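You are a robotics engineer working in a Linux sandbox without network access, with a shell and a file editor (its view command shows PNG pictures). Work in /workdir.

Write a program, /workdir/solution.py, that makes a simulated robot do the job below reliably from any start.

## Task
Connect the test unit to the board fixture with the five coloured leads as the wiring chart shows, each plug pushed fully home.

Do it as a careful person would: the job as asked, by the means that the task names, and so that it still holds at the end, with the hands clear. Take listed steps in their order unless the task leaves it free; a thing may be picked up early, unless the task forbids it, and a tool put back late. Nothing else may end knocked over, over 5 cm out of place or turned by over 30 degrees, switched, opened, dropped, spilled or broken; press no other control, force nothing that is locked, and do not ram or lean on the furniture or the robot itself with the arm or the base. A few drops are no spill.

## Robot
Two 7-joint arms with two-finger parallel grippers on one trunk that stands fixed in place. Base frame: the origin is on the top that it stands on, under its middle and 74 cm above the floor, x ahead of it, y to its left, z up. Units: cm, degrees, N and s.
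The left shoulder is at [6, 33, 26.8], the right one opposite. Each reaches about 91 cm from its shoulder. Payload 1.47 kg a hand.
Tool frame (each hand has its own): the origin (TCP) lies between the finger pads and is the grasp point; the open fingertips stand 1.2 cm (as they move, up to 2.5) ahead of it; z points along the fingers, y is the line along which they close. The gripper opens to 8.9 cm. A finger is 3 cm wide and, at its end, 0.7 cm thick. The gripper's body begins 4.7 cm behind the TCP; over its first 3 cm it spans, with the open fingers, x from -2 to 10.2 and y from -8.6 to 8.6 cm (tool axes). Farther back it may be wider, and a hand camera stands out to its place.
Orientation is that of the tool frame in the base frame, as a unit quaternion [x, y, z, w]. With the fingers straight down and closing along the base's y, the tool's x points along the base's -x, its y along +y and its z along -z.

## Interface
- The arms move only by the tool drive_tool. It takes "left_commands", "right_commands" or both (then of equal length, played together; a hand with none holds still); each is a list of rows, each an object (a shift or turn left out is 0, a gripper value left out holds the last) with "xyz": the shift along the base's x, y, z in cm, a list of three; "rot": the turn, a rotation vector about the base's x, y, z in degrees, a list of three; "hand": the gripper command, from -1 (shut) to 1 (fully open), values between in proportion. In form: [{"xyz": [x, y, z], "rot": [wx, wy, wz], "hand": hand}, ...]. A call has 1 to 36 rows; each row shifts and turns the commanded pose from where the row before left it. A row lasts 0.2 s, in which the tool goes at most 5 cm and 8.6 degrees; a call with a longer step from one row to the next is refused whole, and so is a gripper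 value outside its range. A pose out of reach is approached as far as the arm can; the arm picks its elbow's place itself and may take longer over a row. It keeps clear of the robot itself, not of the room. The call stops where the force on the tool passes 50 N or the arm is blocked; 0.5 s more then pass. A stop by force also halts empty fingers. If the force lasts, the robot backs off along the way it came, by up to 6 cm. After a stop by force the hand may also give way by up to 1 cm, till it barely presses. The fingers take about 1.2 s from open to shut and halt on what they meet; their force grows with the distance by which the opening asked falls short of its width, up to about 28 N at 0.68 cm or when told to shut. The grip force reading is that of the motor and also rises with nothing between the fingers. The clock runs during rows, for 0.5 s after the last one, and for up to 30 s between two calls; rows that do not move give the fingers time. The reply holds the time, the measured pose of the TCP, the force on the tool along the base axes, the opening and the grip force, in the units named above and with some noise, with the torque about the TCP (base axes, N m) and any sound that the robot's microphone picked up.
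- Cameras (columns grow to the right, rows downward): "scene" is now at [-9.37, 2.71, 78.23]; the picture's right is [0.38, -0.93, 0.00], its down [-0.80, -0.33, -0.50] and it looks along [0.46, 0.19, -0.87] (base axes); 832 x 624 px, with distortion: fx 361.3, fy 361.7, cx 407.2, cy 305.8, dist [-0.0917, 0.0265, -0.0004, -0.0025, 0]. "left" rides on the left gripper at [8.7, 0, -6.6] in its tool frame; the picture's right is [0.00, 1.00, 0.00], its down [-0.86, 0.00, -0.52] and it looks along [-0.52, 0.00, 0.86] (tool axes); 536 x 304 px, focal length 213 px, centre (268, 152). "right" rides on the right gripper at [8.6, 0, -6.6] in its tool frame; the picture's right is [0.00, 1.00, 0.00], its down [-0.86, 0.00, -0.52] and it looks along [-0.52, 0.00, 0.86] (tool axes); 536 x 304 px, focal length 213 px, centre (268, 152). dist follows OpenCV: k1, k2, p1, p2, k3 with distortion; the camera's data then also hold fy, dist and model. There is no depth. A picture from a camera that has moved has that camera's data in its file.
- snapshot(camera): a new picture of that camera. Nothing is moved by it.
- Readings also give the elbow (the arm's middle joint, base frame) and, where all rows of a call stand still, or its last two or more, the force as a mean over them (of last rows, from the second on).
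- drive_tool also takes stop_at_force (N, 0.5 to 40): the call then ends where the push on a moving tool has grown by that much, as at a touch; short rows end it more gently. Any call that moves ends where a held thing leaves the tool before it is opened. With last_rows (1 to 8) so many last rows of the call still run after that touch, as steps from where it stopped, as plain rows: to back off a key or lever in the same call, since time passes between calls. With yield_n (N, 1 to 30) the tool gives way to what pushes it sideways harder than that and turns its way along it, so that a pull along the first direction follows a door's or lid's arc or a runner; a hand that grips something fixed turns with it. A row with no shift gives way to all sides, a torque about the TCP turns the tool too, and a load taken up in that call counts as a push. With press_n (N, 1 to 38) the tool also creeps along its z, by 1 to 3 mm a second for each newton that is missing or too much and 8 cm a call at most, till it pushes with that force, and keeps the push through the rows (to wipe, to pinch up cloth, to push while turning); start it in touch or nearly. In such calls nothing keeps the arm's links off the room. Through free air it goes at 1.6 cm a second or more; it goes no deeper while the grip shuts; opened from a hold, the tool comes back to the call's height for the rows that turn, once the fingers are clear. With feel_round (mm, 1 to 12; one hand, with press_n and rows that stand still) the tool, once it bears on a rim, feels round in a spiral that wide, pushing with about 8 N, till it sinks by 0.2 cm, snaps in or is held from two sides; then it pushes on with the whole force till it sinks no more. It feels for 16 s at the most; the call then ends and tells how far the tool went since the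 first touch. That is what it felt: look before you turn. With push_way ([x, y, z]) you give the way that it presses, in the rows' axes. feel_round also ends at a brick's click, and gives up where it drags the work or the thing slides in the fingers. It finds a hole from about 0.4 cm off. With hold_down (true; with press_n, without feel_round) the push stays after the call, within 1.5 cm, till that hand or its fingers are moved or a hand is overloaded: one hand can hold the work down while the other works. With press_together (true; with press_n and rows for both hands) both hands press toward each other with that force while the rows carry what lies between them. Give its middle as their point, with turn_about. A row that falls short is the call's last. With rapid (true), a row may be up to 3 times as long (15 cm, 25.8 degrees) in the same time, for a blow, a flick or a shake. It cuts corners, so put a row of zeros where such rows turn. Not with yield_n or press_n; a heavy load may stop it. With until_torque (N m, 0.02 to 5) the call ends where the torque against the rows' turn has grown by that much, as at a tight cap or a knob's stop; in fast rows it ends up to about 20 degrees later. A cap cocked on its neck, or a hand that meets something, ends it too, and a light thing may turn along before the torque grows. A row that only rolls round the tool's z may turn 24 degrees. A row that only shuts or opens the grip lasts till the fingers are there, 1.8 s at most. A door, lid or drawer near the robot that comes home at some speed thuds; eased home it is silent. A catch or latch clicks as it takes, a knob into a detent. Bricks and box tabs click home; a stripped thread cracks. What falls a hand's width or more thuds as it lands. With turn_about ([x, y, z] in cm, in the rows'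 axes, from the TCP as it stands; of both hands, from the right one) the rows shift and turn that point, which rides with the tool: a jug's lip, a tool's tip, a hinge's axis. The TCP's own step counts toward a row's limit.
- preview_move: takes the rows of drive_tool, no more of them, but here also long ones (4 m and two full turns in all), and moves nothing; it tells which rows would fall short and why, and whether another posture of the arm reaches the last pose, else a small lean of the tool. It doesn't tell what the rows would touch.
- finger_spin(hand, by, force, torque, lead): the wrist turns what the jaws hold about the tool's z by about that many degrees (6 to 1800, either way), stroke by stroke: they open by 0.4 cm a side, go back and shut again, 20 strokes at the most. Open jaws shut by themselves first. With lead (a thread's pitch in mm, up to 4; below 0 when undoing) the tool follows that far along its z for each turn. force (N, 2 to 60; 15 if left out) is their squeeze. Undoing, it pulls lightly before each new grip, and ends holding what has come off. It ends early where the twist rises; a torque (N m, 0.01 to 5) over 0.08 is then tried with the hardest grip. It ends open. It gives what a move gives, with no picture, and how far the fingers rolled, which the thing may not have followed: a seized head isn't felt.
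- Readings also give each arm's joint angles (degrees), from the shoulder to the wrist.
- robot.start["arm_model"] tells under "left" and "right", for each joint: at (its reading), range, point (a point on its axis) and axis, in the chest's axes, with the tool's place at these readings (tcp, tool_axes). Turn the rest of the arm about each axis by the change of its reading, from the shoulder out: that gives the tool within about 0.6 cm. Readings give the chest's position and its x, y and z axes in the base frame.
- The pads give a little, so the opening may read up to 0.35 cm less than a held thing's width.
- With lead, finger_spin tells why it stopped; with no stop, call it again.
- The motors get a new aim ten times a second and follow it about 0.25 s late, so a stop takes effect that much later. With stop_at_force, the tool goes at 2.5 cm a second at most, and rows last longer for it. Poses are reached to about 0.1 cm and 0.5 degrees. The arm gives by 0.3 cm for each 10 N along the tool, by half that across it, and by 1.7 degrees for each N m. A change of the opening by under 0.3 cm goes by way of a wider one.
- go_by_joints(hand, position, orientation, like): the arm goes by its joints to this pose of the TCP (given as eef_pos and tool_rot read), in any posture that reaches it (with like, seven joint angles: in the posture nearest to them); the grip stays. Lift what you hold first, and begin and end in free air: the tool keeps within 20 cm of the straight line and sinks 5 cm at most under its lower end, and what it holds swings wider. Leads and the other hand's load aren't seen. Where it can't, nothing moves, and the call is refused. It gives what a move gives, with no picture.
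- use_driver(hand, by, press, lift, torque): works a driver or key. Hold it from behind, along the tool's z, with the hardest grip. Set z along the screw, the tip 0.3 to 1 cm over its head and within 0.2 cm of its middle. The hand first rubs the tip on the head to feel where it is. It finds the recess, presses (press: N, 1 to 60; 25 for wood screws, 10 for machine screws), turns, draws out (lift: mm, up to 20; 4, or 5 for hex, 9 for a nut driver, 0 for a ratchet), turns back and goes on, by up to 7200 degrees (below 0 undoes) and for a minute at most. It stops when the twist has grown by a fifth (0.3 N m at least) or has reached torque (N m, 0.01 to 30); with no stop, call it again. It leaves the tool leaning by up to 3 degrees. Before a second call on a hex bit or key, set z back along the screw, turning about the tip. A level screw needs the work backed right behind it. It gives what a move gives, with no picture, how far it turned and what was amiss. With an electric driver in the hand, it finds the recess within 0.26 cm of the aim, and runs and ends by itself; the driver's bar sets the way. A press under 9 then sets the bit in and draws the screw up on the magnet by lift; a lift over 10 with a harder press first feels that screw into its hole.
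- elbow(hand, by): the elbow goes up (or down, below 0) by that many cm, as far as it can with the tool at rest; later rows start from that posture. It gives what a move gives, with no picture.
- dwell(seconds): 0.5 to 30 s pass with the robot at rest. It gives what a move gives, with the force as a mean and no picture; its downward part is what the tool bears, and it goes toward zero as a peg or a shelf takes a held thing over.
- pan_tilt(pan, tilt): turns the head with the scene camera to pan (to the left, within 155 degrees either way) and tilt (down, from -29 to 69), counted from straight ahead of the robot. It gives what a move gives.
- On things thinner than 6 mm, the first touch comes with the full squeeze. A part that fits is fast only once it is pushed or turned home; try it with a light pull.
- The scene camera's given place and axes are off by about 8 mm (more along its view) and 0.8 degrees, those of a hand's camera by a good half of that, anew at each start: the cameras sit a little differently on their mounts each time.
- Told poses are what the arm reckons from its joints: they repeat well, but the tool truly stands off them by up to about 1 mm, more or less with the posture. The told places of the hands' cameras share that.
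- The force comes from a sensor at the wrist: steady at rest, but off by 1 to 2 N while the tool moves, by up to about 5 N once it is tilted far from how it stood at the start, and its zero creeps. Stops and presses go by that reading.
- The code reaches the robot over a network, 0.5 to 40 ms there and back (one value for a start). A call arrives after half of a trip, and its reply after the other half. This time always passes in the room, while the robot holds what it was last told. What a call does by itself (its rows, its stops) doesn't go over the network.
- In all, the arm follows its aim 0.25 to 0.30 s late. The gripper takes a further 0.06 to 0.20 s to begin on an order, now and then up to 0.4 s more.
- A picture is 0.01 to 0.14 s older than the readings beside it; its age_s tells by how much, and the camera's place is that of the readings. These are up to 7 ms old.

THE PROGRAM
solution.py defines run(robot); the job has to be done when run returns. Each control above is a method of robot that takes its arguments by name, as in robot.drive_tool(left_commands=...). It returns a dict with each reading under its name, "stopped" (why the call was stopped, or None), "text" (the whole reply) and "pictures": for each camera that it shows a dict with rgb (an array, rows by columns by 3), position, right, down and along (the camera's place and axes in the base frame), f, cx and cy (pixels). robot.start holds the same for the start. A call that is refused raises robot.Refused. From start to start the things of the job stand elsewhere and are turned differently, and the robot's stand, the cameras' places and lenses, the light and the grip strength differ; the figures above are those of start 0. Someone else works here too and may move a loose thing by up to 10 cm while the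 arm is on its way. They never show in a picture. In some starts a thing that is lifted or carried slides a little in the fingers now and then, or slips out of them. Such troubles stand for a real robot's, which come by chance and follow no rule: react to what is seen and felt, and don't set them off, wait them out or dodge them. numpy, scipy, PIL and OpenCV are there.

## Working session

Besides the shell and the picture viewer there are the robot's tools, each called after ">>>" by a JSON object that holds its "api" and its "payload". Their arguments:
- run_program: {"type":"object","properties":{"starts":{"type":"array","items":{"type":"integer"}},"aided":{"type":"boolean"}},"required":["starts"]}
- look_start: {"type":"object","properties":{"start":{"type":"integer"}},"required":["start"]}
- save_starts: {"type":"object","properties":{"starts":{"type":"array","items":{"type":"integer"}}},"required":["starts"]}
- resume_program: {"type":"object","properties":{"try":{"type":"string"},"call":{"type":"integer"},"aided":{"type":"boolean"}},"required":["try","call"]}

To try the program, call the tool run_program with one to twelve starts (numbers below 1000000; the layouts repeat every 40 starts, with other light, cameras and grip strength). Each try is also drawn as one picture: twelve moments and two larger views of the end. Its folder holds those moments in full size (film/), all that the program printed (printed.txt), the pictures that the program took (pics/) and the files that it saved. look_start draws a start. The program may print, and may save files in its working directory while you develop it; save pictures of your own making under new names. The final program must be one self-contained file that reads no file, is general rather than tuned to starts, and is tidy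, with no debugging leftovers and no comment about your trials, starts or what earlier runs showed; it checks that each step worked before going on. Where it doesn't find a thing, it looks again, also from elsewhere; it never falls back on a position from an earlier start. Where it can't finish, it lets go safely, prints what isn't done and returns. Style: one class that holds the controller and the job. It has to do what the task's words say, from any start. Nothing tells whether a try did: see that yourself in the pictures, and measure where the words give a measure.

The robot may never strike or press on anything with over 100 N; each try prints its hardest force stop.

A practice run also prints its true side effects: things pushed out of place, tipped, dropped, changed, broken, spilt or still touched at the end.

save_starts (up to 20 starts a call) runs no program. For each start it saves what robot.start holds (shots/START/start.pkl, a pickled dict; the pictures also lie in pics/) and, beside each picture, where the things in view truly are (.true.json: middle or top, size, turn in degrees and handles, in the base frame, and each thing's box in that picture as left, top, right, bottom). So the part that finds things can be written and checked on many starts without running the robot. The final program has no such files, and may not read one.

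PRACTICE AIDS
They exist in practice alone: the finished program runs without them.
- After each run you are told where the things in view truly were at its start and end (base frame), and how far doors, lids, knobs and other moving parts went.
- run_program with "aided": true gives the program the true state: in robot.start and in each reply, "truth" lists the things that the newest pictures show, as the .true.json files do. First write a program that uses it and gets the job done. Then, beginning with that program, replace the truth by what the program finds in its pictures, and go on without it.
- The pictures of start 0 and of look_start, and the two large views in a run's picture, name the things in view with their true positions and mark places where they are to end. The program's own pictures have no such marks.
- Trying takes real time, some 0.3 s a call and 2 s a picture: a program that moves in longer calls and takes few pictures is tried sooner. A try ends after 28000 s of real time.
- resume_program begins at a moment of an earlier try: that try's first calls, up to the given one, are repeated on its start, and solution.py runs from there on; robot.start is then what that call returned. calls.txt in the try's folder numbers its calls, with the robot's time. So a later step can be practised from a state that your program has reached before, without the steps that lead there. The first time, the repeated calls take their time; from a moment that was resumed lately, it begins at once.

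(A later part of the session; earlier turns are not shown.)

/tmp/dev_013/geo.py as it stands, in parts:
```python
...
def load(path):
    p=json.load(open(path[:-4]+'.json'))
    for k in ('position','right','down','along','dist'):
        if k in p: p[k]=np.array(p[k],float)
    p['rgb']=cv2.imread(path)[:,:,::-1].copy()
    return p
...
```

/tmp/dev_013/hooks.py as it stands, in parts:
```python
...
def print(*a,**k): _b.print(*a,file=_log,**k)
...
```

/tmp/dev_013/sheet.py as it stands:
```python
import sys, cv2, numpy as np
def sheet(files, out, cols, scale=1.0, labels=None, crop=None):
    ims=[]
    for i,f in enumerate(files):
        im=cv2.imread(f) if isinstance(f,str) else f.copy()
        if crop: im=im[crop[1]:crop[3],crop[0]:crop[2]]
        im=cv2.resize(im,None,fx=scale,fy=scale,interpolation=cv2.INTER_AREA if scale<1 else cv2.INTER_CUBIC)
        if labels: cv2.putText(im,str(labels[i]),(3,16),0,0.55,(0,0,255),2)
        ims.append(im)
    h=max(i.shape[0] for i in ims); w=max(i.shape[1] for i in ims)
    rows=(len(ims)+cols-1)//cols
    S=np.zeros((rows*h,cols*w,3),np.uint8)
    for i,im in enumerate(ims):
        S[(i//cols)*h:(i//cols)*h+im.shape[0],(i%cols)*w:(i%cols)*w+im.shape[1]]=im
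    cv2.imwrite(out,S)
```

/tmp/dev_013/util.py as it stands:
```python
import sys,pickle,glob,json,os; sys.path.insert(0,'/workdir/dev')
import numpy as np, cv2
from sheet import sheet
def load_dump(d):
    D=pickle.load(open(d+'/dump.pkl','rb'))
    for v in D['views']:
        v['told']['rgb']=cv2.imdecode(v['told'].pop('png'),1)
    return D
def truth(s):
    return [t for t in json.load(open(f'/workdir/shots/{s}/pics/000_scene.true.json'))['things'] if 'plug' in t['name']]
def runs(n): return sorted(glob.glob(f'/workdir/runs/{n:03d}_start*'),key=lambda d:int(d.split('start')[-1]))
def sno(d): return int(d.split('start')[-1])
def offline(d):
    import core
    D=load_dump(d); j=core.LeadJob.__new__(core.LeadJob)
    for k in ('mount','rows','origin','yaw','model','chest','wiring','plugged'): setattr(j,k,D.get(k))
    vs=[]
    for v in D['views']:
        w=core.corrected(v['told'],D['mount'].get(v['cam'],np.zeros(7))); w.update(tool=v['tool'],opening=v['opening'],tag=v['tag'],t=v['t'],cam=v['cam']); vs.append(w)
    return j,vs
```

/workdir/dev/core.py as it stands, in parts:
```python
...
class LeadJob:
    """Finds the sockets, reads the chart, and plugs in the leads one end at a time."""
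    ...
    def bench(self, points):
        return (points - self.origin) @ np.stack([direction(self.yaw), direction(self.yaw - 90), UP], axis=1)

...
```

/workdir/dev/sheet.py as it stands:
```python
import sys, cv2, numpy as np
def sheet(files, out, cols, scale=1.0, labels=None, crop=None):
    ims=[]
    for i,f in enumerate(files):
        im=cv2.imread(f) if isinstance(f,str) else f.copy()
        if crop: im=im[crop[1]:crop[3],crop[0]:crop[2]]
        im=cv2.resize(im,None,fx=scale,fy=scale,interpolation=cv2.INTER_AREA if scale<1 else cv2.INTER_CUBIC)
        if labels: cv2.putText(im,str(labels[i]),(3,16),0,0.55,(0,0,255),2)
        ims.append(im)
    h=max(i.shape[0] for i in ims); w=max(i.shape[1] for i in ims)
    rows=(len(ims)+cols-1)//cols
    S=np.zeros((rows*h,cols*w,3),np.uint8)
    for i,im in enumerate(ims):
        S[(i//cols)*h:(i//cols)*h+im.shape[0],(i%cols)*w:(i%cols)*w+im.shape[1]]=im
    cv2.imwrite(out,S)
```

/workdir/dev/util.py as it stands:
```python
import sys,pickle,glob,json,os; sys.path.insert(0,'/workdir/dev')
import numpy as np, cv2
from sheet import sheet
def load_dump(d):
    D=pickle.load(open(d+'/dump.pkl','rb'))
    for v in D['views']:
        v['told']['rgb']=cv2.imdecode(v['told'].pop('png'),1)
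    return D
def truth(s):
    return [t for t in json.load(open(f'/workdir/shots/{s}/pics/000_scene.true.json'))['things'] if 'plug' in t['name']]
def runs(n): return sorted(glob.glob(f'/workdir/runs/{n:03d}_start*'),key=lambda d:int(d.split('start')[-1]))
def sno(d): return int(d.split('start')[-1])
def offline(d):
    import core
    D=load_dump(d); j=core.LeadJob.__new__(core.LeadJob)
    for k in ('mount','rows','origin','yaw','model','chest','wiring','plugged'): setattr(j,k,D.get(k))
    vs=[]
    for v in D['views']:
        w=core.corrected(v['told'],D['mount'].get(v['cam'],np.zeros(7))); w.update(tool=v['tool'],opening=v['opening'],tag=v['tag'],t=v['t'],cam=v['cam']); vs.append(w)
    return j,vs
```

>>> {"api": "run_program", "payload": {"starts": [107,101,106,96,82,85,86,88,89,81,80,95]}}

```text
start 107: the program ran to its end; ended at 520 s after 271 calls; force stops 0; side effects: none; picture: runs/020_start107/film.png
truly, at the start (base frame, cm): yellow test lead middle [33.8, 1.4, 0.4]; yellow plug middle [14.4, -13.0, 0.7], turned 64.0 degrees; yellow plug middle [53.6, 15.2, 0.7], turned -51.0 degrees; red test lead middle [33.0, -1.6, 0.3]; red plug middle [18.1, -20.3, 0.7], turned 47.0 degrees; red plug middle [47.0, 18.0, 0.7], turned 61.0 degrees; green test lead middle [42.1, 9.7, 0.4]; green plug middle [25.2, -7.4, 0.7], turned 50.0 degrees; green plug middle [59.5, 26.4, 0.7], turned 84.0 degrees; black test lead middle [23.1, 6.5, 0.3]; black plug middle [3.2, -7.4, 0.7], turned -156.0 degrees; black plug middle [42.4, 21.1, 0.7], turned -147.0 degrees; blue test lead middle [34.4, 18.6, 0.3]; blue plug middle [15.3, 3.6, 0.7], turned -11.0 degrees; blue plug middle [53.2, 33.8, 0.7], turned 40.0 degrees; wiring chart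 middle [45.3, 70.5, 13.3], turned 33.0 degrees
truly, at the end (base frame, cm): yellow test lead middle [34.9, 11.2, 2.0]; yellow plug middle [19.3, 12.5, 4.0], turned 39.0 degrees; yellow plug middle [34.3, 27.5, 4.0], turned 62.0 degrees; red test lead middle [30.9, 8.1, 1.9]; red plug middle [13.9, 7.1, 4.0], turned -110.0 degrees; red plug middle [31.6, 24.8, 4.0], turned -120.0 degrees; green test lead middle [41.4, 18.1, 1.9]; green plug middle [24.7, 17.9, 4.0], turned -135.0 degrees; green plug middle [39.7, 32.9, 4.0], turned -168.0 degrees; black test lead middle [34.4, 12.7, 1.8]; black plug middle [16.6, 9.8, 4.0], turned -129.0 degrees; black plug middle [37.0, 30.2, 4.0], turned -131.0 degrees; blue test lead middle [39.6, 17.7, 1.9]; blue plug middle [22.0, 15.2, 4.0], turned -134.0 degrees; blue plug middle [42.4, 35.5, 4.0], turned 176.0 degrees

start 101: the program ran to its end; ended at 538 s after 283 calls; force stops 0; side effects: none; picture: runs/020_start101/film.png
truly, at the start (base frame, cm): yellow test lead middle [49.8, 13.4, 0.3]; yellow plug middle [33.1, -4.1, 0.7], turned 89.0 degrees; yellow plug middle [66.5, 30.9, 0.7], turned 30.0 degrees; red test lead middle [40.4, 8.2, 0.3]; red plug middle [24.0, -9.6, 0.7], turned 42.0 degrees; red plug middle [56.8, 26.0, 0.7], turned 7.0 degrees; green test lead middle [47.5, 20.9, 0.3]; green plug middle [29.4, 4.8, 0.7], turned 29.0 degrees; green plug middle [65.6, 37.0, 0.7], turned 40.0 degrees; black test lead middle [29.5, 17.8, 0.3]; black plug middle [13.3, -0.1, 0.7], turned 29.0 degrees; black plug middle [45.7, 35.9, 0.7], turned 54.0 degrees; blue test lead middle [37.8, 29.7, 0.3]; blue plug middle [20.8, 12.4, 0.7], turned 18.0 degrees; blue plug middle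 [54.6, 47.0, 0.7], turned 48.0 degrees; wiring chart middle [46.8, 72.8, 13.3], turned 23.0 degrees
truly, at the end (base frame, cm): yellow test lead middle [38.2, 14.8, 2.0]; yellow plug middle [22.9, 16.0, 4.0], turned -133.0 degrees; yellow plug middle [37.9, 31.0, 4.0], turned 139.0 degrees; red test lead middle [35.4, 12.8, 2.1]; red plug middle [17.5, 10.7, 4.0], turned -103.0 degrees; red plug middle [35.2, 28.3, 4.0], turned 0.0 degrees; green test lead middle [44.7, 21.2, 1.9]; green plug middle [28.2, 21.4, 4.0], turned -145.0 degrees; green plug middle [43.2, 36.4, 4.0], turned 150.0 degrees; black test lead middle [37.9, 16.0, 1.8]; black plug middle [20.2, 13.4, 4.0], turned -51.0 degrees; black plug middle [40.5, 33.7, 4.0], turned -135.0 degrees; blue test lead middle [41.9, 20.7, 2.1]; blue plug middle [25.5, 18.7, 4.0], turned -143.0 degrees; blue plug middle [45.9, 39.1, 4.0], turned 72.0 degrees

start 106: the program ran to its end; ended at 569 s after 295 calls; force stops 0; side effects: none; picture: runs/020_start106/film.png
truly, at the start (base frame, cm): yellow test lead middle [52.2, 18.2, 0.3]; yellow plug middle [34.6, 1.5, 0.7], turned 99.0 degrees; yellow plug middle [69.7, 34.8, 0.7], turned 18.0 degrees; red test lead middle [41.2, 10.0, 0.3]; red plug middle [23.9, -6.9, 0.7], turned -97.0 degrees; red plug middle [58.9, 26.6, 0.7], turned -91.0 degrees; green test lead middle [49.9, 23.3, 0.3]; green plug middle [31.5, 7.7, 0.7], turned 28.0 degrees; green plug middle [68.4, 39.0, 0.7], turned 39.0 degrees; black test lead middle [28.2, 20.9, 0.3]; black plug middle [10.0, 4.9, 0.7], turned -22.0 degrees; black plug middle [46.2, 37.1, 0.7], turned 168.0 degrees; blue test lead middle [40.0, 27.8, 0.3]; blue plug middle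 [21.1, 12.7, 0.7], turned 11.0 degrees; blue plug middle [58.8, 43.1, 0.7], turned 42.0 degrees; wiring chart middle [49.3, 78.1, 13.3], turned 38.0 degrees
truly, at the end (base frame, cm): yellow test lead middle [42.0, 18.3, 1.9]; yellow plug middle [26.4, 19.6, 4.0], turned -135.0 degrees; yellow plug middle [41.4, 34.5, 4.0], turned -166.0 degrees; red test lead middle [37.8, 15.0, 1.9]; red plug middle [21.0, 14.2, 4.0], turned -111.0 degrees; red plug middle [38.7, 31.8, 4.0], turned 42.0 degrees; green test lead middle [48.0, 24.5, 1.8]; green plug middle [31.8, 24.9, 4.0], turned -141.0 degrees; green plug middle [46.8, 39.9, 4.0], turned 101.0 degrees; black test lead middle [40.6, 19.1, 1.8]; black plug middle [23.7, 16.9, 4.0], turned -100.0 degrees; black plug middle [44.1, 37.3, 4.0], turned 115.0 degrees; blue test lead middle [46.8, 25.0, 1.7]; blue plug middle [29.1, 22.3, 4.0], turned -136.0 degrees; blue plug middle [49.5, 42.6, 4.0], turned 118.0 degrees

start 96: the program ran to its end; ended at 765 s after 402 calls; force stops 0; side effects: none; picture: runs/020_start96/film.png
truly, at the start (base frame, cm): yellow test lead middle [55.4, 18.7, 0.3]; yellow plug middle [37.9, 3.1, 0.7], turned 77.0 degrees; yellow plug middle [71.0, 37.0, 0.7], turned 83.0 degrees; red test lead middle [46.7, 15.6, 0.4]; red plug middle [30.4, -2.1, 0.7], turned 168.0 degrees; red plug middle [64.4, 31.8, 0.7], turned 26.0 degrees; green test lead middle [43.0, 12.3, 0.3]; green plug middle [23.6, -2.2, 0.7], turned 179.0 degrees; green plug middle [63.6, 24.9, 0.7], turned 25.0 degrees; black test lead middle [32.2, 17.1, 0.3]; black plug middle [13.5, 1.7, 0.7], turned 21.0 degrees; black plug middle [50.8, 32.5, 0.7], turned 45.0 degrees; blue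 test lead middle [28.9, 21.4, 0.3]; blue plug middle [10.3, 5.9, 0.7], turned 12.0 degrees; blue plug middle [47.4, 37.0, 0.7], turned 43.0 degrees; wiring chart middle [48.7, 78.1, 13.3], turned 38.0 degrees
truly, at the end (base frame, cm): yellow test lead middle [41.4, 18.7, 1.9]; yellow plug middle [26.4, 19.6, 4.0], turned 169.0 degrees; yellow plug middle [41.4, 34.5, 4.0], turned -140.0 degrees; red test lead middle [38.1, 16.0, 2.1]; red plug middle [21.0, 14.2, 4.0], turned 140.0 degrees; red plug middle [38.7, 31.8, 4.0], turned -120.0 degrees; green test lead middle [45.7, 23.9, 1.6]; green plug middle [31.7, 24.9, 4.0], turned -155.0 degrees; green plug middle [46.8, 39.9, 3.9], turned -23.0 degrees; black test lead middle [39.6, 18.7, 2.6]; black plug middle [23.7, 16.9, 4.0], turned -148.0 degrees; black plug middle [44.1, 37.2, 4.0], turned 84.0 degrees; blue test lead middle [46.3, 28.0, 3.3]; blue plug middle [29.1, 22.3, 4.0], turned -125.0 degrees; blue plug middle [49.5, 42.6, 4.0], turned -133.0 degrees

start 82: the program ran to its end; ended at 570 s after 294 calls; force stops 0; side effects: none; picture: runs/020_start82/film.png
truly, at the start (base frame, cm): yellow test lead middle [44.8, 26.6, 0.3]; yellow plug middle [24.0, 14.2, 0.7], turned 30.0 degrees; yellow plug middle [65.5, 39.2, 0.7], turned -45.0 degrees; red test lead middle [34.6, 6.1, 0.4]; red plug middle [18.7, -11.8, 0.7], turned -9.0 degrees; red plug middle [53.0, 21.7, 0.7], turned -178.0 degrees; green test lead middle [38.7, 9.3, 0.3]; green plug middle [24.6, -10.3, 0.7], turned 70.0 degrees; green plug middle [53.2, 28.7, 0.7], turned 65.0 degrees; black test lead middle [33.3, 11.9, 0.3]; black plug middle [18.1, -7.0, 0.7], turned -73.0 degrees; black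 plug middle [47.8, 31.3, 0.7], turned 55.0 degrees; blue test lead middle [33.8, 23.4, 0.3]; blue plug middle [18.4, 4.8, 0.7], turned 1.0 degrees; blue plug middle [49.2, 42.1, 0.7], turned 58.0 degrees; wiring chart middle [40.9, 74.2, 13.3], turned 34.0 degrees
truly, at the end (base frame, cm): yellow test lead middle [36.1, 14.3, 1.9]; yellow plug middle [19.3, 12.5, 4.0], turned -166.0 degrees; yellow plug middle [34.3, 27.5, 4.0], turned 99.0 degrees; red test lead middle [30.2, 9.2, 1.8]; red plug middle [13.9, 7.1, 4.0], turned 42.0 degrees; red plug middle [31.7, 24.8, 4.0], turned 31.0 degrees; green test lead middle [39.5, 17.5, 2.1]; green plug middle [24.7, 17.9, 4.0], turned -144.0 degrees; green plug middle [39.7, 32.8, 4.0], turned -176.0 degrees; black test lead middle [34.6, 13.9, 1.9]; black plug middle [16.6, 9.8, 4.0], turned -90.0 degrees; black plug middle [37.0, 30.2, 4.0], turned 21.0 degrees; blue test lead middle [39.6, 17.9, 1.6]; blue plug middle [22.0, 15.2, 4.0], turned -142.0 degrees; blue plug middle [42.4, 35.5, 4.0], turned -52.0 degrees

start 85: the program ran to its end; ended at 599 s after 302 calls; force stops 0; side effects: none; picture: runs/020_start85/film.png
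truly, at the start (base frame, cm): yellow test lead middle [46.7, 7.7, 0.3]; yellow plug middle [30.3, -10.0, 0.7], turned 90.0 degrees; yellow plug middle [63.1, 25.5, 0.7], turned 31.0 degrees; red test lead middle [39.9, 6.9, 0.3]; red plug middle [22.8, -10.2, 0.7], turned 40.0 degrees; red plug middle [57.1, 23.9, 0.7], turned 5.0 degrees; green test lead middle [39.7, 17.2, 0.3]; green plug middle [24.0, -1.2, 0.7], turned 37.0 degrees; green plug middle [55.4, 35.6, 0.7], turned 48.0 degrees; black test lead middle [22.7, 7.3, 0.4]; black plug middle [9.6, -13.0, 0.7], turned 167.0 degrees; black plug middle [34.8, 28.3, 0.7], turned 63.0 degrees; blue test lead middle [31.1, 21.6, 0.3]; blue plug middle [13.6, 4.9, 0.7], turned 11.0 degrees; blue plug middle [48.4, 38.5, 0.7], turned 10.0 degrees; wiring chart middle [40.7, 72.7, 13.3], turned 24.0 degrees
truly, at the end (base frame, cm): yellow test lead middle [35.0, 11.3, 2.0]; yellow plug middle [19.3, 12.5, 4.0], turned 41.0 degrees; yellow plug middle [34.3, 27.5, 4.0], turned -157.0 degrees; red test lead middle [30.8, 8.0, 1.9]; red plug middle [13.9, 7.1, 4.0], turned 40.0 degrees; red plug middle [31.6, 24.8, 4.0], turned 46.0 degrees; green test lead middle [41.2, 18.2, 1.7]; green plug middle [24.7, 17.9, 4.0], turned 26.0 degrees; green plug middle [39.7, 32.9, 4.0], turned 163.0 degrees; black test lead middle [34.4, 12.5, 1.9]; black plug middle [16.6, 9.8, 4.0], turned -31.0 degrees; black plug middle [37.0, 30.2, 4.0], turned -148.0 degrees; blue test lead middle [40.0, 18.1, 2.1]; blue plug middle [22.0, 15.2, 4.0], turned -139.0 degrees; blue plug middle [42.4, 35.5, 4.0], turned 95.0 degrees

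start 86: the program ran to its end; ended at 641 s after 337 calls; force stops 0; side effects: none; picture: runs/020_start86/film.png
truly, at the start (base frame, cm): yellow test lead middle [47.7, 13.6, 0.3]; yellow plug middle [31.3, -4.3, 0.7], turned 48.0 degrees; yellow plug middle [64.0, 31.4, 0.7], turned 38.0 degrees; red test lead middle [32.4, -2.5, 0.3]; red plug middle [12.7, -16.5, 0.7], turned 36.0 degrees; red plug middle [52.3, 11.4, 0.7], turned 9.0 degrees; green test lead middle [40.8, 30.2, 0.3]; green plug middle [27.2, 10.6, 0.7], turned 67.0 degrees; green plug middle [57.0, 48.0, 0.7], turned -155.0 degrees; black test lead middle [32.3, 10.3, 0.3]; black plug middle [15.3, -6.8, 0.7], turned 26.0 degrees; black plug middle [49.4, 27.5, 0.7], turned 51.0 degrees; blue test lead middle [35.5, 22.2, 0.3]; blue plug middle [16.8, 6.8, 0.7], turned 37.0 degrees; blue plug middle [54.2, 37.5, 0.7], turned 44.0 degrees; wiring chart middle [42.0, 67.2, 13.3], turned 31.0 degrees
truly, at the end (base frame, cm): yellow test lead middle [35.0, 12.6, 2.1]; yellow plug middle [19.3, 12.5, 4.0], turned -159.0 degrees; yellow plug middle [34.3, 27.5, 4.0], turned -176.0 degrees; red test lead middle [30.9, 8.0, 2.0]; red plug middle [13.9, 7.1, 4.0], turned -44.0 degrees; red plug middle [31.6, 24.8, 4.0], turned 41.0 degrees; green test lead middle [41.0, 17.7, 1.9]; green plug middle [24.7, 17.9, 4.0], turned -132.0 degrees; green plug middle [39.8, 32.8, 4.0], turned -99.0 degrees; black test lead middle [34.2, 12.5, 2.3]; black plug middle [16.7, 9.8, 4.0], turned -142.0 degrees; black plug middle [37.0, 30.2, 4.0], turned -2.0 degrees; blue test lead middle [39.4, 17.8, 1.5]; blue plug middle [22.0, 15.2, 4.0], turned -135.0 degrees; blue plug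 middle [42.4, 35.5, 4.0], turned 178.0 degrees

start 88: the program ran to its end; ended at 503 s after 265 calls; force stops 0; side effects: none; picture: runs/020_start88/film.png
truly, at the start (base frame, cm): yellow test lead middle [54.4, 15.0, 0.3]; yellow plug middle [36.7, -1.5, 0.7], turned 86.0 degrees; yellow plug middle [72.1, 31.5, 0.7], turned 26.0 degrees; red test lead middle [41.7, 8.5, 0.3]; red plug middle [26.4, -10.3, 0.7], turned 46.0 degrees; red plug middle [57.1, 27.2, 0.7], turned 11.0 degrees; green test lead middle [49.7, 25.2, 0.3]; green plug middle [32.7, 8.0, 0.7], turned 33.0 degrees; green plug middle [66.7, 42.4, 0.7], turned 44.0 degrees; black test lead middle [33.6, 15.4, 0.4]; black plug middle [22.0, -5.8, 0.7], turned 1.0 degrees; black plug middle [44.2, 37.1, 0.7], turned 62.0 degrees; blue test lead middle [41.0, 30.0, 0.3]; blue plug middle [25.1, 11.9, 0.7], turned 25.0 degrees; blue plug middle [57.9, 47.2, 0.7], turned 26.0 degrees; wiring chart middle [48.6, 77.9, 13.3], turned 37.0 degrees
truly, at the end (base frame, cm): yellow test lead middle [42.0, 18.3, 2.0]; yellow plug middle [26.4, 19.6, 4.0], turned -131.0 degrees; yellow plug middle [41.4, 34.6, 4.0], turned 135.0 degrees; red test lead middle [37.8, 14.9, 1.8]; red plug middle [21.0, 14.2, 4.0], turned -66.0 degrees; red plug middle [38.7, 31.9, 4.0], turned -27.0 degrees; green test lead middle [48.6, 25.5, 1.8]; green plug middle [31.8, 24.9, 4.0], turned -144.0 degrees; green plug middle [46.8, 39.9, 4.0], turned -168.0 degrees; black test lead middle [41.6, 19.7, 2.0]; black plug middle [23.7, 16.9, 4.0], turned -109.0 degrees; black plug middle [44.1, 37.2, 4.0], turned -100.0 degrees; blue test lead middle [46.6, 24.7, 1.8]; blue plug middle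 [29.1, 22.3, 4.0], turned -135.0 degrees; blue plug middle [49.4, 42.6, 4.0], turned 56.0 degrees

start 89: the program ran to its end; ended at 54 s after 41 calls; force stops 0; side effects: none; picture: runs/020_start89/film.png
truly, at the start (base frame, cm): yellow test lead middle [45.4, 23.0, 0.3]; yellow plug middle [28.2, 6.0, 0.7], turned 90.0 degrees; yellow plug middle [62.6, 40.1, 0.7], turned 24.0 degrees; red test lead middle [33.2, 3.8, 0.3]; red plug middle [15.0, -12.0, 0.7], turned -37.0 degrees; red plug middle [51.6, 19.6, 0.7], turned 41.0 degrees; green test lead middle [42.7, 9.3, 0.3]; green plug middle [29.3, -10.9, 0.7], turned 37.0 degrees; green plug middle [56.2, 29.4, 0.7], turned 137.0 degrees; black test lead middle [33.0, 17.7, 0.4]; black plug middle [19.5, -2.3, 0.7], turned 59.0 degrees; black plug middle [45.7, 38.3, 0.7], turned 67.0 degrees; blue test lead middle [33.9, 21.6, 0.3]; blue plug middle [16.4, 4.8, 0.7], turned -10.0 degrees; blue plug middle [51.4, 38.3, 0.7], turned 25.0 degrees; wiring chart middle [36.5, 62.0, 13.3], turned 33.0 degrees
truly, at the end (base frame, cm): yellow test lead middle [45.4, 23.0, 0.3]; yellow plug middle [28.2, 6.0, 0.7], turned 90.0 degrees; yellow plug middle [62.6, 40.1, 0.7], turned 24.0 degrees; red test lead middle [33.2, 3.8, 0.3]; red plug middle [15.0, -12.0, 0.7], turned -37.0 degrees; red plug middle [51.6, 19.6, 0.7], turned 41.0 degrees; green test lead middle [42.7, 9.3, 0.3]; green plug middle [29.3, -10.9, 0.7], turned 37.0 degrees; green plug middle [56.2, 29.4, 0.7], turned 137.0 degrees; black test lead middle [33.0, 17.7, 0.4]; black plug middle [19.5, -2.3, 0.7], turned 59.0 degrees; black plug middle [45.7, 38.3, 0.7], turned 67.0 degrees; blue test lead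 middle [33.9, 21.6, 0.3]; blue plug middle [16.4, 4.8, 0.7], turned -10.0 degrees; blue plug middle [51.4, 38.3, 0.7], turned 25.0 degrees; wiring chart middle [36.5, 62.0, 13.3], turned 33.0 degrees

start 81: the program ran to its end; ended at 724 s after 369 calls; force stops 0; side effects: none; picture: runs/020_start81/film.png
truly, at the start (base frame, cm): yellow test lead middle [47.6, 9.2, 0.3]; yellow plug middle [29.4, -5.0, 0.7], turned 71.0 degrees; yellow plug middle [65.0, 24.9, 0.7], turned 61.0 degrees; red test lead middle [40.6, 6.3, 0.4]; red plug middle [20.6, -7.2, 0.7], turned -10.0 degrees; red plug middle [60.6, 19.7, 0.7], turned 77.0 degrees; green test lead middle [42.8, 34.4, 0.3]; green plug middle [25.6, 17.5, 0.7], turned 14.0 degrees; green plug middle [60.6, 50.7, 0.7], turned -16.0 degrees; black test lead middle [35.7, 21.8, 0.3]; black plug middle [15.0, 9.2, 0.7], turned -9.0 degrees; black plug middle [55.7, 35.2, 0.7], turned 55.0 degrees; blue test lead middle [42.9, 29.3, 0.5]; blue plug middle [27.4, 11.5, 0.7], turned -85.0 degrees; blue plug middle [54.4, 50.3, 0.7], turned 50.0 degrees; wiring chart middle [50.4, 79.0, 13.3], turned 32.0 degrees
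truly, at the end (base frame, cm): yellow test lead middle [42.2, 18.4, 1.9]; yellow plug middle [26.4, 19.6, 4.0], turned -111.0 degrees; yellow plug middle [41.4, 34.5, 4.0], turned -85.0 degrees; red test lead middle [37.8, 14.9, 1.8]; red plug middle [21.0, 14.2, 4.0], turned -110.0 degrees; red plug middle [38.7, 31.9, 4.0], turned 66.0 degrees; green test lead middle [48.2, 25.2, 1.7]; green plug middle [31.8, 24.9, 4.0], turned -136.0 degrees; green plug middle [46.8, 39.9, 4.0], turned 130.0 degrees; black test lead middle [41.6, 19.7, 1.9]; black plug middle [23.7, 16.9, 4.0], turned -136.0 degrees; black plug middle [44.1, 37.2, 4.0], turned -146.0 degrees; blue test lead middle [46.7, 24.7, 1.9]; blue plug middle [29.1, 22.3, 4.0], turned -136.0 degrees; blue plug middle [49.4, 42.6, 4.0], turned 87.0 degrees

start 80: the program ran to its end; ended at 548 s after 275 calls; force stops 0; side effects: none; picture: runs/020_start80/film.png
truly, at the start (base frame, cm): yellow test lead middle [55.5, 23.8, 0.4]; yellow plug middle [41.7, 4.3, 0.7], turned 128.0 degrees; yellow plug middle [68.1, 44.3, 0.7], turned 60.0 degrees; red test lead middle [45.9, 12.0, 0.3]; red plug middle [30.0, -6.1, 0.7], turned 46.0 degrees; red plug middle [62.2, 29.8, 0.7], turned 31.0 degrees; green test lead middle [28.2, 21.0, 0.3]; green plug middle [9.6, 5.5, 0.7], turned 41.0 degrees; green plug middle [47.1, 36.0, 0.7], turned 33.0 degrees; black test lead middle [40.4, 33.0, 0.4]; black plug middle [25.4, 14.3, 0.7], turned 61.0 degrees; black plug middle [57.3, 50.2, 0.7], turned 39.0 degrees; blue test lead middle [37.9, 11.0, 0.3]; blue plug middle [23.1, -8.2, 0.7], turned 25.0 degrees; blue plug middle [52.7, 30.2, 0.7], turned 55.0 degrees
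truly, at the end (base frame, cm): yellow test lead middle [42.2, 18.4, 2.0]; yellow plug middle [26.4, 19.6, 4.0], turned -99.0 degrees; yellow plug middle [41.4, 34.6, 4.0], turned 155.0 degrees; red test lead middle [38.0, 15.0, 2.2]; red plug middle [21.0, 14.2, 4.0], turned -70.0 degrees; red plug middle [38.7, 31.8, 4.0], turned -96.0 degrees; green test lead middle [46.3, 23.3, 2.1]; green plug middle [31.8, 24.9, 4.0], turned -133.0 degrees; green plug middle [46.8, 39.9, 4.0], turned -132.0 degrees; black test lead middle [42.6, 22.5, 2.0]; black plug middle [23.8, 16.9, 4.0], turned -136.0 degrees; black plug middle [44.1, 37.3, 4.0], turned -136.0 degrees; blue test lead middle [46.9, 24.8, 2.2]; blue plug middle [29.1, 22.3, 4.0], turned 4.0 degrees; blue plug middle [49.4, 42.6, 4.0], turned -120.0 degrees

start 95: the program ran to its end; ended at 874 s after 468 calls; force stops 0; side effects: none; picture: runs/020_start95/film.png
truly, at the start (base frame, cm): yellow test lead middle [44.1, 6.2, 0.3]; yellow plug middle [25.5, -9.3, 0.7], turned 83.0 degrees; yellow plug middle [62.6, 21.7, 0.7], turned 23.0 degrees; red test lead middle [35.3, 6.7, 0.3]; red plug middle [16.3, -8.3, 0.7], turned 33.0 degrees; red plug middle [54.3, 21.7, 0.7], turned -2.0 degrees; green test lead middle [42.0, 24.3, 0.3]; green plug middle [21.9, 11.0, 0.7], turned -109.0 degrees; green plug middle [61.7, 38.3, 0.7], turned 23.0 degrees; black test lead middle [26.8, 11.6, 0.3]; black plug middle [8.4, -4.0, 0.7], turned -7.0 degrees; black plug middle [44.2, 28.4, 0.7], turned 50.0 degrees; blue test lead middle [34.4, 21.5, 0.5]; blue plug middle [16.8, 4.9, 0.9], turned -42.0 degrees; blue plug middle [52.4, 37.3, 0.7], turned 104.0 degrees; wiring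 chart middle [40.6, 72.0, 13.3], turned 21.0 degrees
truly, at the end (base frame, cm): yellow test lead middle [34.8, 11.2, 1.9]; yellow plug middle [19.3, 12.5, 4.0], turned -154.0 degrees; yellow plug middle [34.3, 27.5, 4.0], turned -152.0 degrees; red test lead middle [30.7, 7.9, 1.9]; red plug middle [13.9, 7.1, 4.0], turned 42.0 degrees; red plug middle [31.6, 24.8, 4.0], turned -137.0 degrees; green test lead middle [40.0, 18.1, 1.8]; green plug middle [24.7, 17.9, 4.0], turned -105.0 degrees; green plug middle [39.7, 32.9, 4.0], turned -133.0 degrees; black test lead middle [34.5, 12.6, 1.8]; black plug middle [16.6, 9.8, 4.0], turned -158.0 degrees; black plug middle [37.0, 30.2, 4.0], turned -127.0 degrees; blue test lead middle [39.7, 17.7, 2.1]; blue plug middle [22.0, 15.2, 4.0], turned -137.0 degrees; blue plug middle [42.4, 35.5, 4.0], turned 43.0 degrees
```

```bash
cd /workdir/dev; cut -c1-220 ../runs/020_start89/log.txt; python3 sl.py 20 | cut -c1-160; cat > t17.py <<'E'
from util import *
j,vs=offline('/workdir/runs/020_start89')
sel=[v for v in vs if v['tag']=='read_chart']
sheet([v['rgb'][:,:,::-1] for v in sel],'/workdir/view/a.png',2,1.3,[v['tag'] for v in sel])
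E
python3 t17.py
```

```text
  [7.1] r ->[-21.    18.56  23.95] h0 e[ 0.04 -0.04 -0.05] F[0.0, 0.1, 0.4] o8.88 q[ 44 -28   9 141   4  67  95]   
  [8.4] l ->[29.27 -8.94 41.98] h-135 e[-0.01 -0.02 -0.02] F[-0.2, 0.5, 0.0] o8.88 q[-46 -16  18 100   5  94 152]   
  [14.5] l ->[20.98 18.45 24.03] h0 e[-0.05  0.02  0.03] F[0.1, 0.43, -0.5] o8.88 q[  5   5   6 109   0  66 -34]   
  [16.5] r ->[-12.37   4.99  12.01] h-0 e[0.   0.02 0.01] F[0.86, 0.81, 0.72] o8.88 q[ 52   4   5 136  52  45  62]   
  [18.9] r ->[-16.4    4.95  14.01] h-35 e[-0.04  0.02  0.01] F[0.32, -0.33, 0.28] o8.88 q[ 52 -10  18 148  21  31 133]   
  [21.8] r ->[-6.38  5.03 14.  ] h35 e[ 0.02 -0.02  0.  ] F[0.3, 0.13, 0.58] o8.88 q[ 51  17  11 111  13  58  64]   
  [24.2] r ->[-12.35   3.96  11.93] h-0 e[-0.    0.05 -0.07] F[-0.13, -0.24, 0.01] o8.88 q[ 61   6  10 128  -1  45 117]   
  [25.4] r ->[-12.4    7.97  17.07] h-0 e[-0.06 -0.02  0.07] F[-0.1, 0.0, 0.1] o8.88 q[ 58  -1   8 128   1  53 110]   
  [26.9] r ->[-21.03  18.58  23.94] h0 e[ 0.03 -0.08 -0.06] F[-0.1, -0.1, -0.2] o8.88 q[ 54 -28   0 141   0  66  99]   
  [29.0] l ->[12.88  5.05 11.98] h0 e[ 0.02 -0.04 -0.02] F[0.31, 0.15, 0.08] o8.88 q[ 17  10   3 124 -15  78 -18]   
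  [31.4] l ->[16.91  4.92 14.04] h35 e[-0.05  0.07  0.04] F[0.58, 0.39, -0.41] o8.88 q[  9  -2  -4 132  -2  64  -4]   
  [34.2] l ->[ 6.94  5.1  14.04] h-35 e[ 0.1  -0.04  0.04] F[-0.19, 0.2, 0.18] o8.88 q[ 22 -16   5 148 -13  58 -46]   
  [36.6] l ->[12.84  4.01 11.98] h0 e[-0.03 -0.05 -0.02] F[-0.15, 0.35, -0.27] o8.88 q[ 13 -16  -4 153  -2  43 -35]   
  [37.8] l ->[12.8   7.98 16.99] h0 e[-0.05 -0.02 -0.01] F[-0.4, 0.2, -0.3] o8.88 q[ 15 -15  -2 143  -1  53 -32]   
  [39.4] l ->[21.07 18.46 23.97] h0 e[ 0.02  0.08 -0.03] F[-0.4, 0.3, 0.0] o8.88 q[ 14   5  -3 109   1  66 -34]   
  [42.0] l ->[29.88  4.05 27.08] h-15 e[-0.05 -0.12  0.08] F[0.2, 0.2, 0.57] o8.88 q[ 15  18  -6  95 -34 100 -48]   
  [43.5] l ->[26.04  8.   27.93] h-5 e[ 0.02  0.03 -0.07] F[0.21, -0.57, 0.49] o8.88 q[ 17  23  -6  83 -26 109 -40]   
  [45.4] l ->[23.93  6.03 30.02] h-35 e[-0.03 -0.07  0.02] F[-0.2, -0.12, 0.87] o8.88 q[ 20   2  -1 109 -39  94 -54]   
  [47.3] l ->[34.12  9.96 28.06] h-15 e[0.06 0.11 0.06] F[0.62, -0.21, 0.56] o8.88 q[ 12  29  -7  74 -29 101 -54]   
chart ((0, 2, 4, 3, 1), (0, 1, 3, 4, 2)) [0.16 0.78]
  [49.2] l ->[19.92 14.03 29.92] h-20 e[-0.04 -0.08 -0.08] F[-0.32, -0.43, 0.79] o8.88 q[ 24  19   0  84 -28 108 -43]   
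  [51.2] l ->[36.01 -0.1  30.07] h-30 e[-0.06  0.08  0.07] F[0.33, -0.01, 0.79] o8.88 q[ 10   8  -8 103 -42  86 -64]   
Traceback (most recent call last):
  File "solution.py", line 1467, in run
    self.survey()
    ~~~~~~~~~~~^^
  File "solution.py", line 815, in survey
    self.read_chart(labels)
    ~~~~~~~~~~~~~~~^^^^^^^^
  File "solution.py", line 799, in read_chart
    raise RuntimeError("the wiring chart can't be read")
RuntimeError: the wiring chart can't be read

Stopped: the wiring chart can't be read
  [54.1] l ->[20.99 18.58 24.  ] h0 e[ 0.05 -0.06  0.  ] F[-0.1, 0.3, 0.0] o8.88 q[ 12   5  -2 109   0  66 -35]   
Not connected: the red lead to the test unit, the red lead to the board fixture, the yellow lead to the test unit, the yellow lead to the board fixture, the green lead to the test unit, the green lead to the board fixtur
END 0 54.1
== 80 
179 H blue1 [13.2 12.4] L  NO[-0.04 0.07 0.23] rocked True -1.9
224 PULL green 0 [-21.6 1.4] left [5.1 12.8] [13.7 13.1]
260 PULL green 0 [-15.7 5.] right [-6.9 13.3] [-5.3 18.9]
END 10 548.3
(9 plain)
== 81 
54 H green1 [33.4 3.4] L  put down at [21.4 18.7 2.7]
97 PULL green 0 [-15.7 1.9] left [17.3 13.9] [27.9 8.2]
503 H green1 [33.6 16.3] L (0, 0, -8) caught 0.31 1.37
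533 PULL green 1 [33.7 16.3] left [30.1 12.8] [25.9 17.]
557 H green1 [30.5 20.6] L  caught 0.57 1.29
585 PULL green 1 [30.5 20.6] left [27.9 16.4] [24.1 15.8]
618 H green1 [31.2 19.7] L  caught 0.6 1.33
644 PULL green 1 [31.3 19.7] left [29.1 14.9] [25.4 13.8]
END 10 724.4
(10 plain)
== 82 
53 PULL yellow 0 [-7.7 3.5] left [5.4 7.4] [2.8 16.1]
131 PULL yellow 0 [-9.3 4.] left [27.1 13.2] [34.2 18.1]
248 H green1 [22.6 13.8] L (0, -12, 13) put down at [26.8 20.2 3.1]
END 10 569.8
(10 plain)
== 85 
63 PULL black 1 [9.3 0.9] left [-8.9 6.6] [-13.8 17.6]
102 H blue1 [26.1 3.5] L (0, 0, 13) put down at [22.6 15.2 2.9]
142 PULL blue 0 [-21.8 2.5] left [4.9 6.5] [6. 15.8]
218 H black1 [1.1 7.6] L  NO[0.01 0.28 0.07] rocked True -1.5
303 H red1 [21.9 19.9] L  NO[0.1 0.35 0.24] rocked True -0.7
END 10 599.1
(8 plain)
== 86 
95 H green0 [-7.9 9.7] R  cu0.76/0.54
192 H blue1 [31.4 8.5] L  caught 0.37 1.28
307 H green0 [-14.9 9.7] R  cu0.78/0.02 !left the tool@322
335 PULL green 0 [-15.3 9.] left [14.4 16.5] [17.5 14.2]
481 H red0 [-34.2 17.5] R (0, 14, 0)
494 H red0 [-34.2 17.6] L  put down at [-24.2 18.7 3.1]
567 PULL blue 1 [31.6 8.4] left [26.7 7.1] [22.1 15.3]
END 10 641.3
(10 plain)
== 88 
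55 PULL black 1 [12.5 1.] left [-1.7 6.8] [-5.6 18.2]
134 H black1 [7.3 11.1] L  NO[-0.03 0.13 0.18] rocked True -0.5
END 10 502.8
(9 plain)
== 89 
Traceback (most recent call last):  File "solution.py", line 1467, in run  self.survey()  ~~~~~~~~~~~^^  File "solution.py", line 815, in survey  self.read_char
END 0 54.1
(0 plain)
== 95 
55 PULL green 0 [-11.5 4.3] left [17.3 10.8] [23.8 18.4]
110 H blue1 [28.1 7.1] L  caught 0.41 1.32
162 H blue0 [-18.9 4.6] R (0, 0, -13)
207 H blue1 [28.2 7.1] L  caught 0.38 1.32
260 H green0 [-1. 6.8] R  NO[-0.09 1.72 0.56] put down at [-1.4 13. 3.]
496 H green0 [-7.5 10.2] R  cu0.78/0.62
511 H red1 [18.5 19.5] L  NO[0.01 -0. 0.18] rocked True -2.3
692 H green1 [37.2 14.5] L  caught 0.24 1.29 snap
736 PULL blue 1 [28.2 7.5] left [23.6 9.9] [22.1 17.6]
800 PULL green 0 [-9.4 9.7] left [11.8 16.3] [19.4 18.7]
833 H green0 [-4.7 12.5] R  cu0.92/0.09 snap
END 10 874.2
(7 plain)
== 96 
92 PULL blue 0 [-19.4 3.9] right [-9.8 7.4] [-4.4 15.7]
135 H black1 [17.8 9.7] L 
166 H blue0 [-14.1 13.] R  caught 0.31 1.28
291 H green1 [17.3 23.4] L  NO[-0.02 0.19 0.25] rocked True -1.6
581 PULL blue 0 [-15.5 12.6] left [3.4 19.] [10.1 14.9]
654 H black1 [16.3 12.] L  cu0.7/0.72
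667 H black1 [16.3 12.1] L  cu0.72/0.67
680 H black1 [16.4 12.] L  cu0.7/0.72
693 H black1 [16.3 12.] L  cu0.7/0.68
706 H black1 [16.2 12.1] L  cu0.69/0.67
END 10 765.4
(9 plain)
== 101 
53 PULL blue 0 [-16.2 2.4] left [25.8 1.8] [25.9 7.8]
90 PULL blue 0 [-14.1 2.3] left [2.6 7.2] [7.7 18.1]
293 H red1 [18.2 18.1] L  NO[0.02 0.32 0.18] rocked True -3.0
END 10 537.7
(9 plain)
== 106 
54 PULL blue 0 [-20.7 2.5] left [17.6 6.5] [19.1 15.7]
91 PULL black 1 [13.6 2.9] right [-26. 0.7] [-26.4 9.7]
137 PULL black 1 [10.3 2.6] left [2.2 6.4] [1.5 16.6]
247 H black1 [11.9 14.] L  NO[-0.04 0.31 0.19] rocked True -0.5
END 10 568.7
(9 plain)
== 107 
49 PULL blue 0 [-21.3 5.2] right [-11. 6.5] [-11.8 12.4]
132 H blue1 [24.2 9.8] L  caught 0.45 1.32
END 10 519.8
(10 plain)
```

View /workdir/view/a.png

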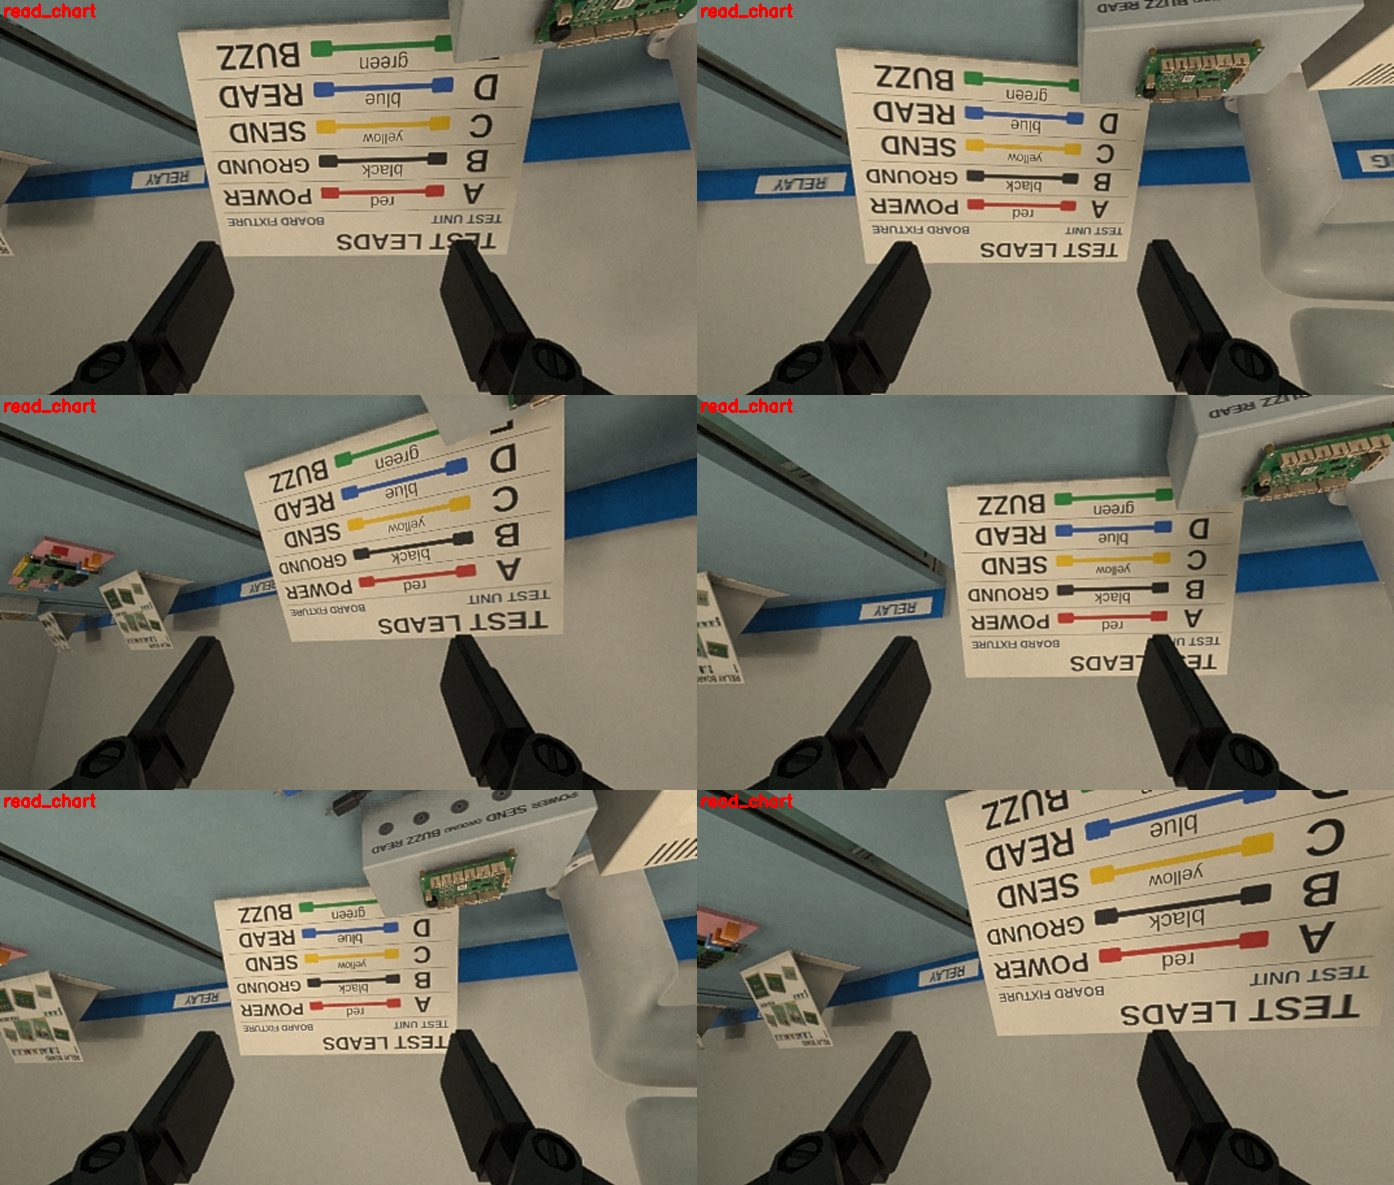

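```bash
cd /workdir/dev; cat > t20.py <<'E'
from util import *
from core import *
import re
done={}
for d in sorted(glob.glob('/workdir/runs/01[5-9]_start*')+glob.glob('/workdir/runs/020_start*')):
    s=sno(d)%40
    if s in done or not os.path.exists(f'/workdir/shots/{s}'): continue
    D=pickle.load(open(d+'/dump.pkl','rb')); j=LeadJob.__new__(LeadJob); j.origin=D['origin']; j.yaw=D['yaw']
    for cam in ('scene','left','right'):
        T=[t for t in json.load(open(f'/workdir/shots/{s}/pics/000_{cam}.true.json'))['things'] if 'chart' in t['name']]
        if T: done[s]=1; print(s,j.bench(np.array(T[0]['middle'])).round(1),{k:v for k,v in T[0].items() if k in('size','turn')},round(j.yaw,1),j.origin.round(1)); break
E
python3 t20.py; grep -h "^chart" ../runs/01[5-9]*/log.txt ../runs/020*/log.txt | awk '{print $(NF-1),$NF}' | sort | head -8;  grep -c "^chart" ../runs/015_start9/log.txt; grep "^chart" -B3 ../runs/015_start9/log.txt | cut -c1-150
```

```text
0.9 ]
0.9 ]
0.9 ]
0.9 ]
[0.16 0.78]
[0.43 0.96]
[0.45 0.88]
[0.45 0.95]
1
  [39.9] l ->[21.04 18.52 24.  ] h0 e[0.04 0.02 0.  ] F[-0.1, -0.2, 0.0] o8.88 q[ 14   5  -4 109   0  66 -34]   
  [42.6] l ->[30.05  4.02 27.09] h-15 e[0.05 0.02 0.09] F[0.18, 0.49, 0.45] o8.88 q[ 15  18  -7  94 -34 100 -48]   
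  [44.1] l ->[25.97  8.01 27.96] h-5 e[-0.02 -0.03 -0.04] F[0.08, -0.34, 0.27] o8.88 q[ 17  23  -6  84 -26 109 -40]   
chart ((0, 2, 4, 3, 1), (0, 1, 3, 4, 2)) [0.49 0.55]Traceback (most recent call last):
  File "/workdir/dev/t20.py", line 11, in <module>
    if T: done[s]=1; print(s,j.bench(np.array(T[0]['middle'])).round(1),{k:v for k,v in T[0].items() if k in('size','turn')},round(j.yaw,1),j.origin.round(1)); break
                                              ~~~~^^^^^^^^^^
KeyError: 'middle'
```

```bash
cd /workdir/dev; python3 -c "
import json;print([t for t in json.load(open('/workdir/shots/0/pics/000_scene.true.json'))['things']][-2:])"; ls ../shots; sed -i "s/T\[0\]\['middle'\]/T[0].get('middle',T[0].get('at',T[0].get('position')))/" t20.py; python3 t20.py
```

```text
[{'name': 'blue plug', 'centre': [23.1, -8.2, 0.7], 'size': [1.3, 1.3, 5.4], 'yaw': 25.0, 'tilt': 90, 'foot_top_z': [0.0, 1.3], 'box': [495, 367, 511, 388]}, {'name': 'blue plug', 'centre': [52.7, 30.2, 0.7], 'size': [1.3, 1.3, 5.4], 'yaw': 55.0, 'tilt': 90, 'foot_top_z': [0.0, 1.3], 'box': [394, 227, 404, 240]}]
0
1
10
11
12
13
14
15
16
17
18
19
2
20
21
22
23
24
25
26
27
28
29
3
4
5
6
7
8
9Traceback (most recent call last):
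  File "/workdir/dev/t20.py", line 11, in <module>
    if T: done[s]=1; print(s,j.bench(np.array(T[0].get('middle',T[0].get('at',T[0].get('position'))))).round(1),{k:v for k,v in T[0].items() if k in('size','turn')},round(j.yaw,1),j.origin.round(1)); break
                             ~~~~~~~^^^^^^^^^^^^^^^^^^^^^^^^^^^^^^^^^^^^^^^^^^^^^^^^^^^^^^^^^^^^^^^^^^
  File "/workdir/dev/core.py", line 595, in bench
    return (points - self.origin) @ np.stack([direction(self.yaw), direction(self.yaw - 90), UP], axis=1)
            ~~~~~~~^~~~~~~~~~~~~
TypeError: unsupported operand type(s) for -: 'NoneType' and 'float'
```

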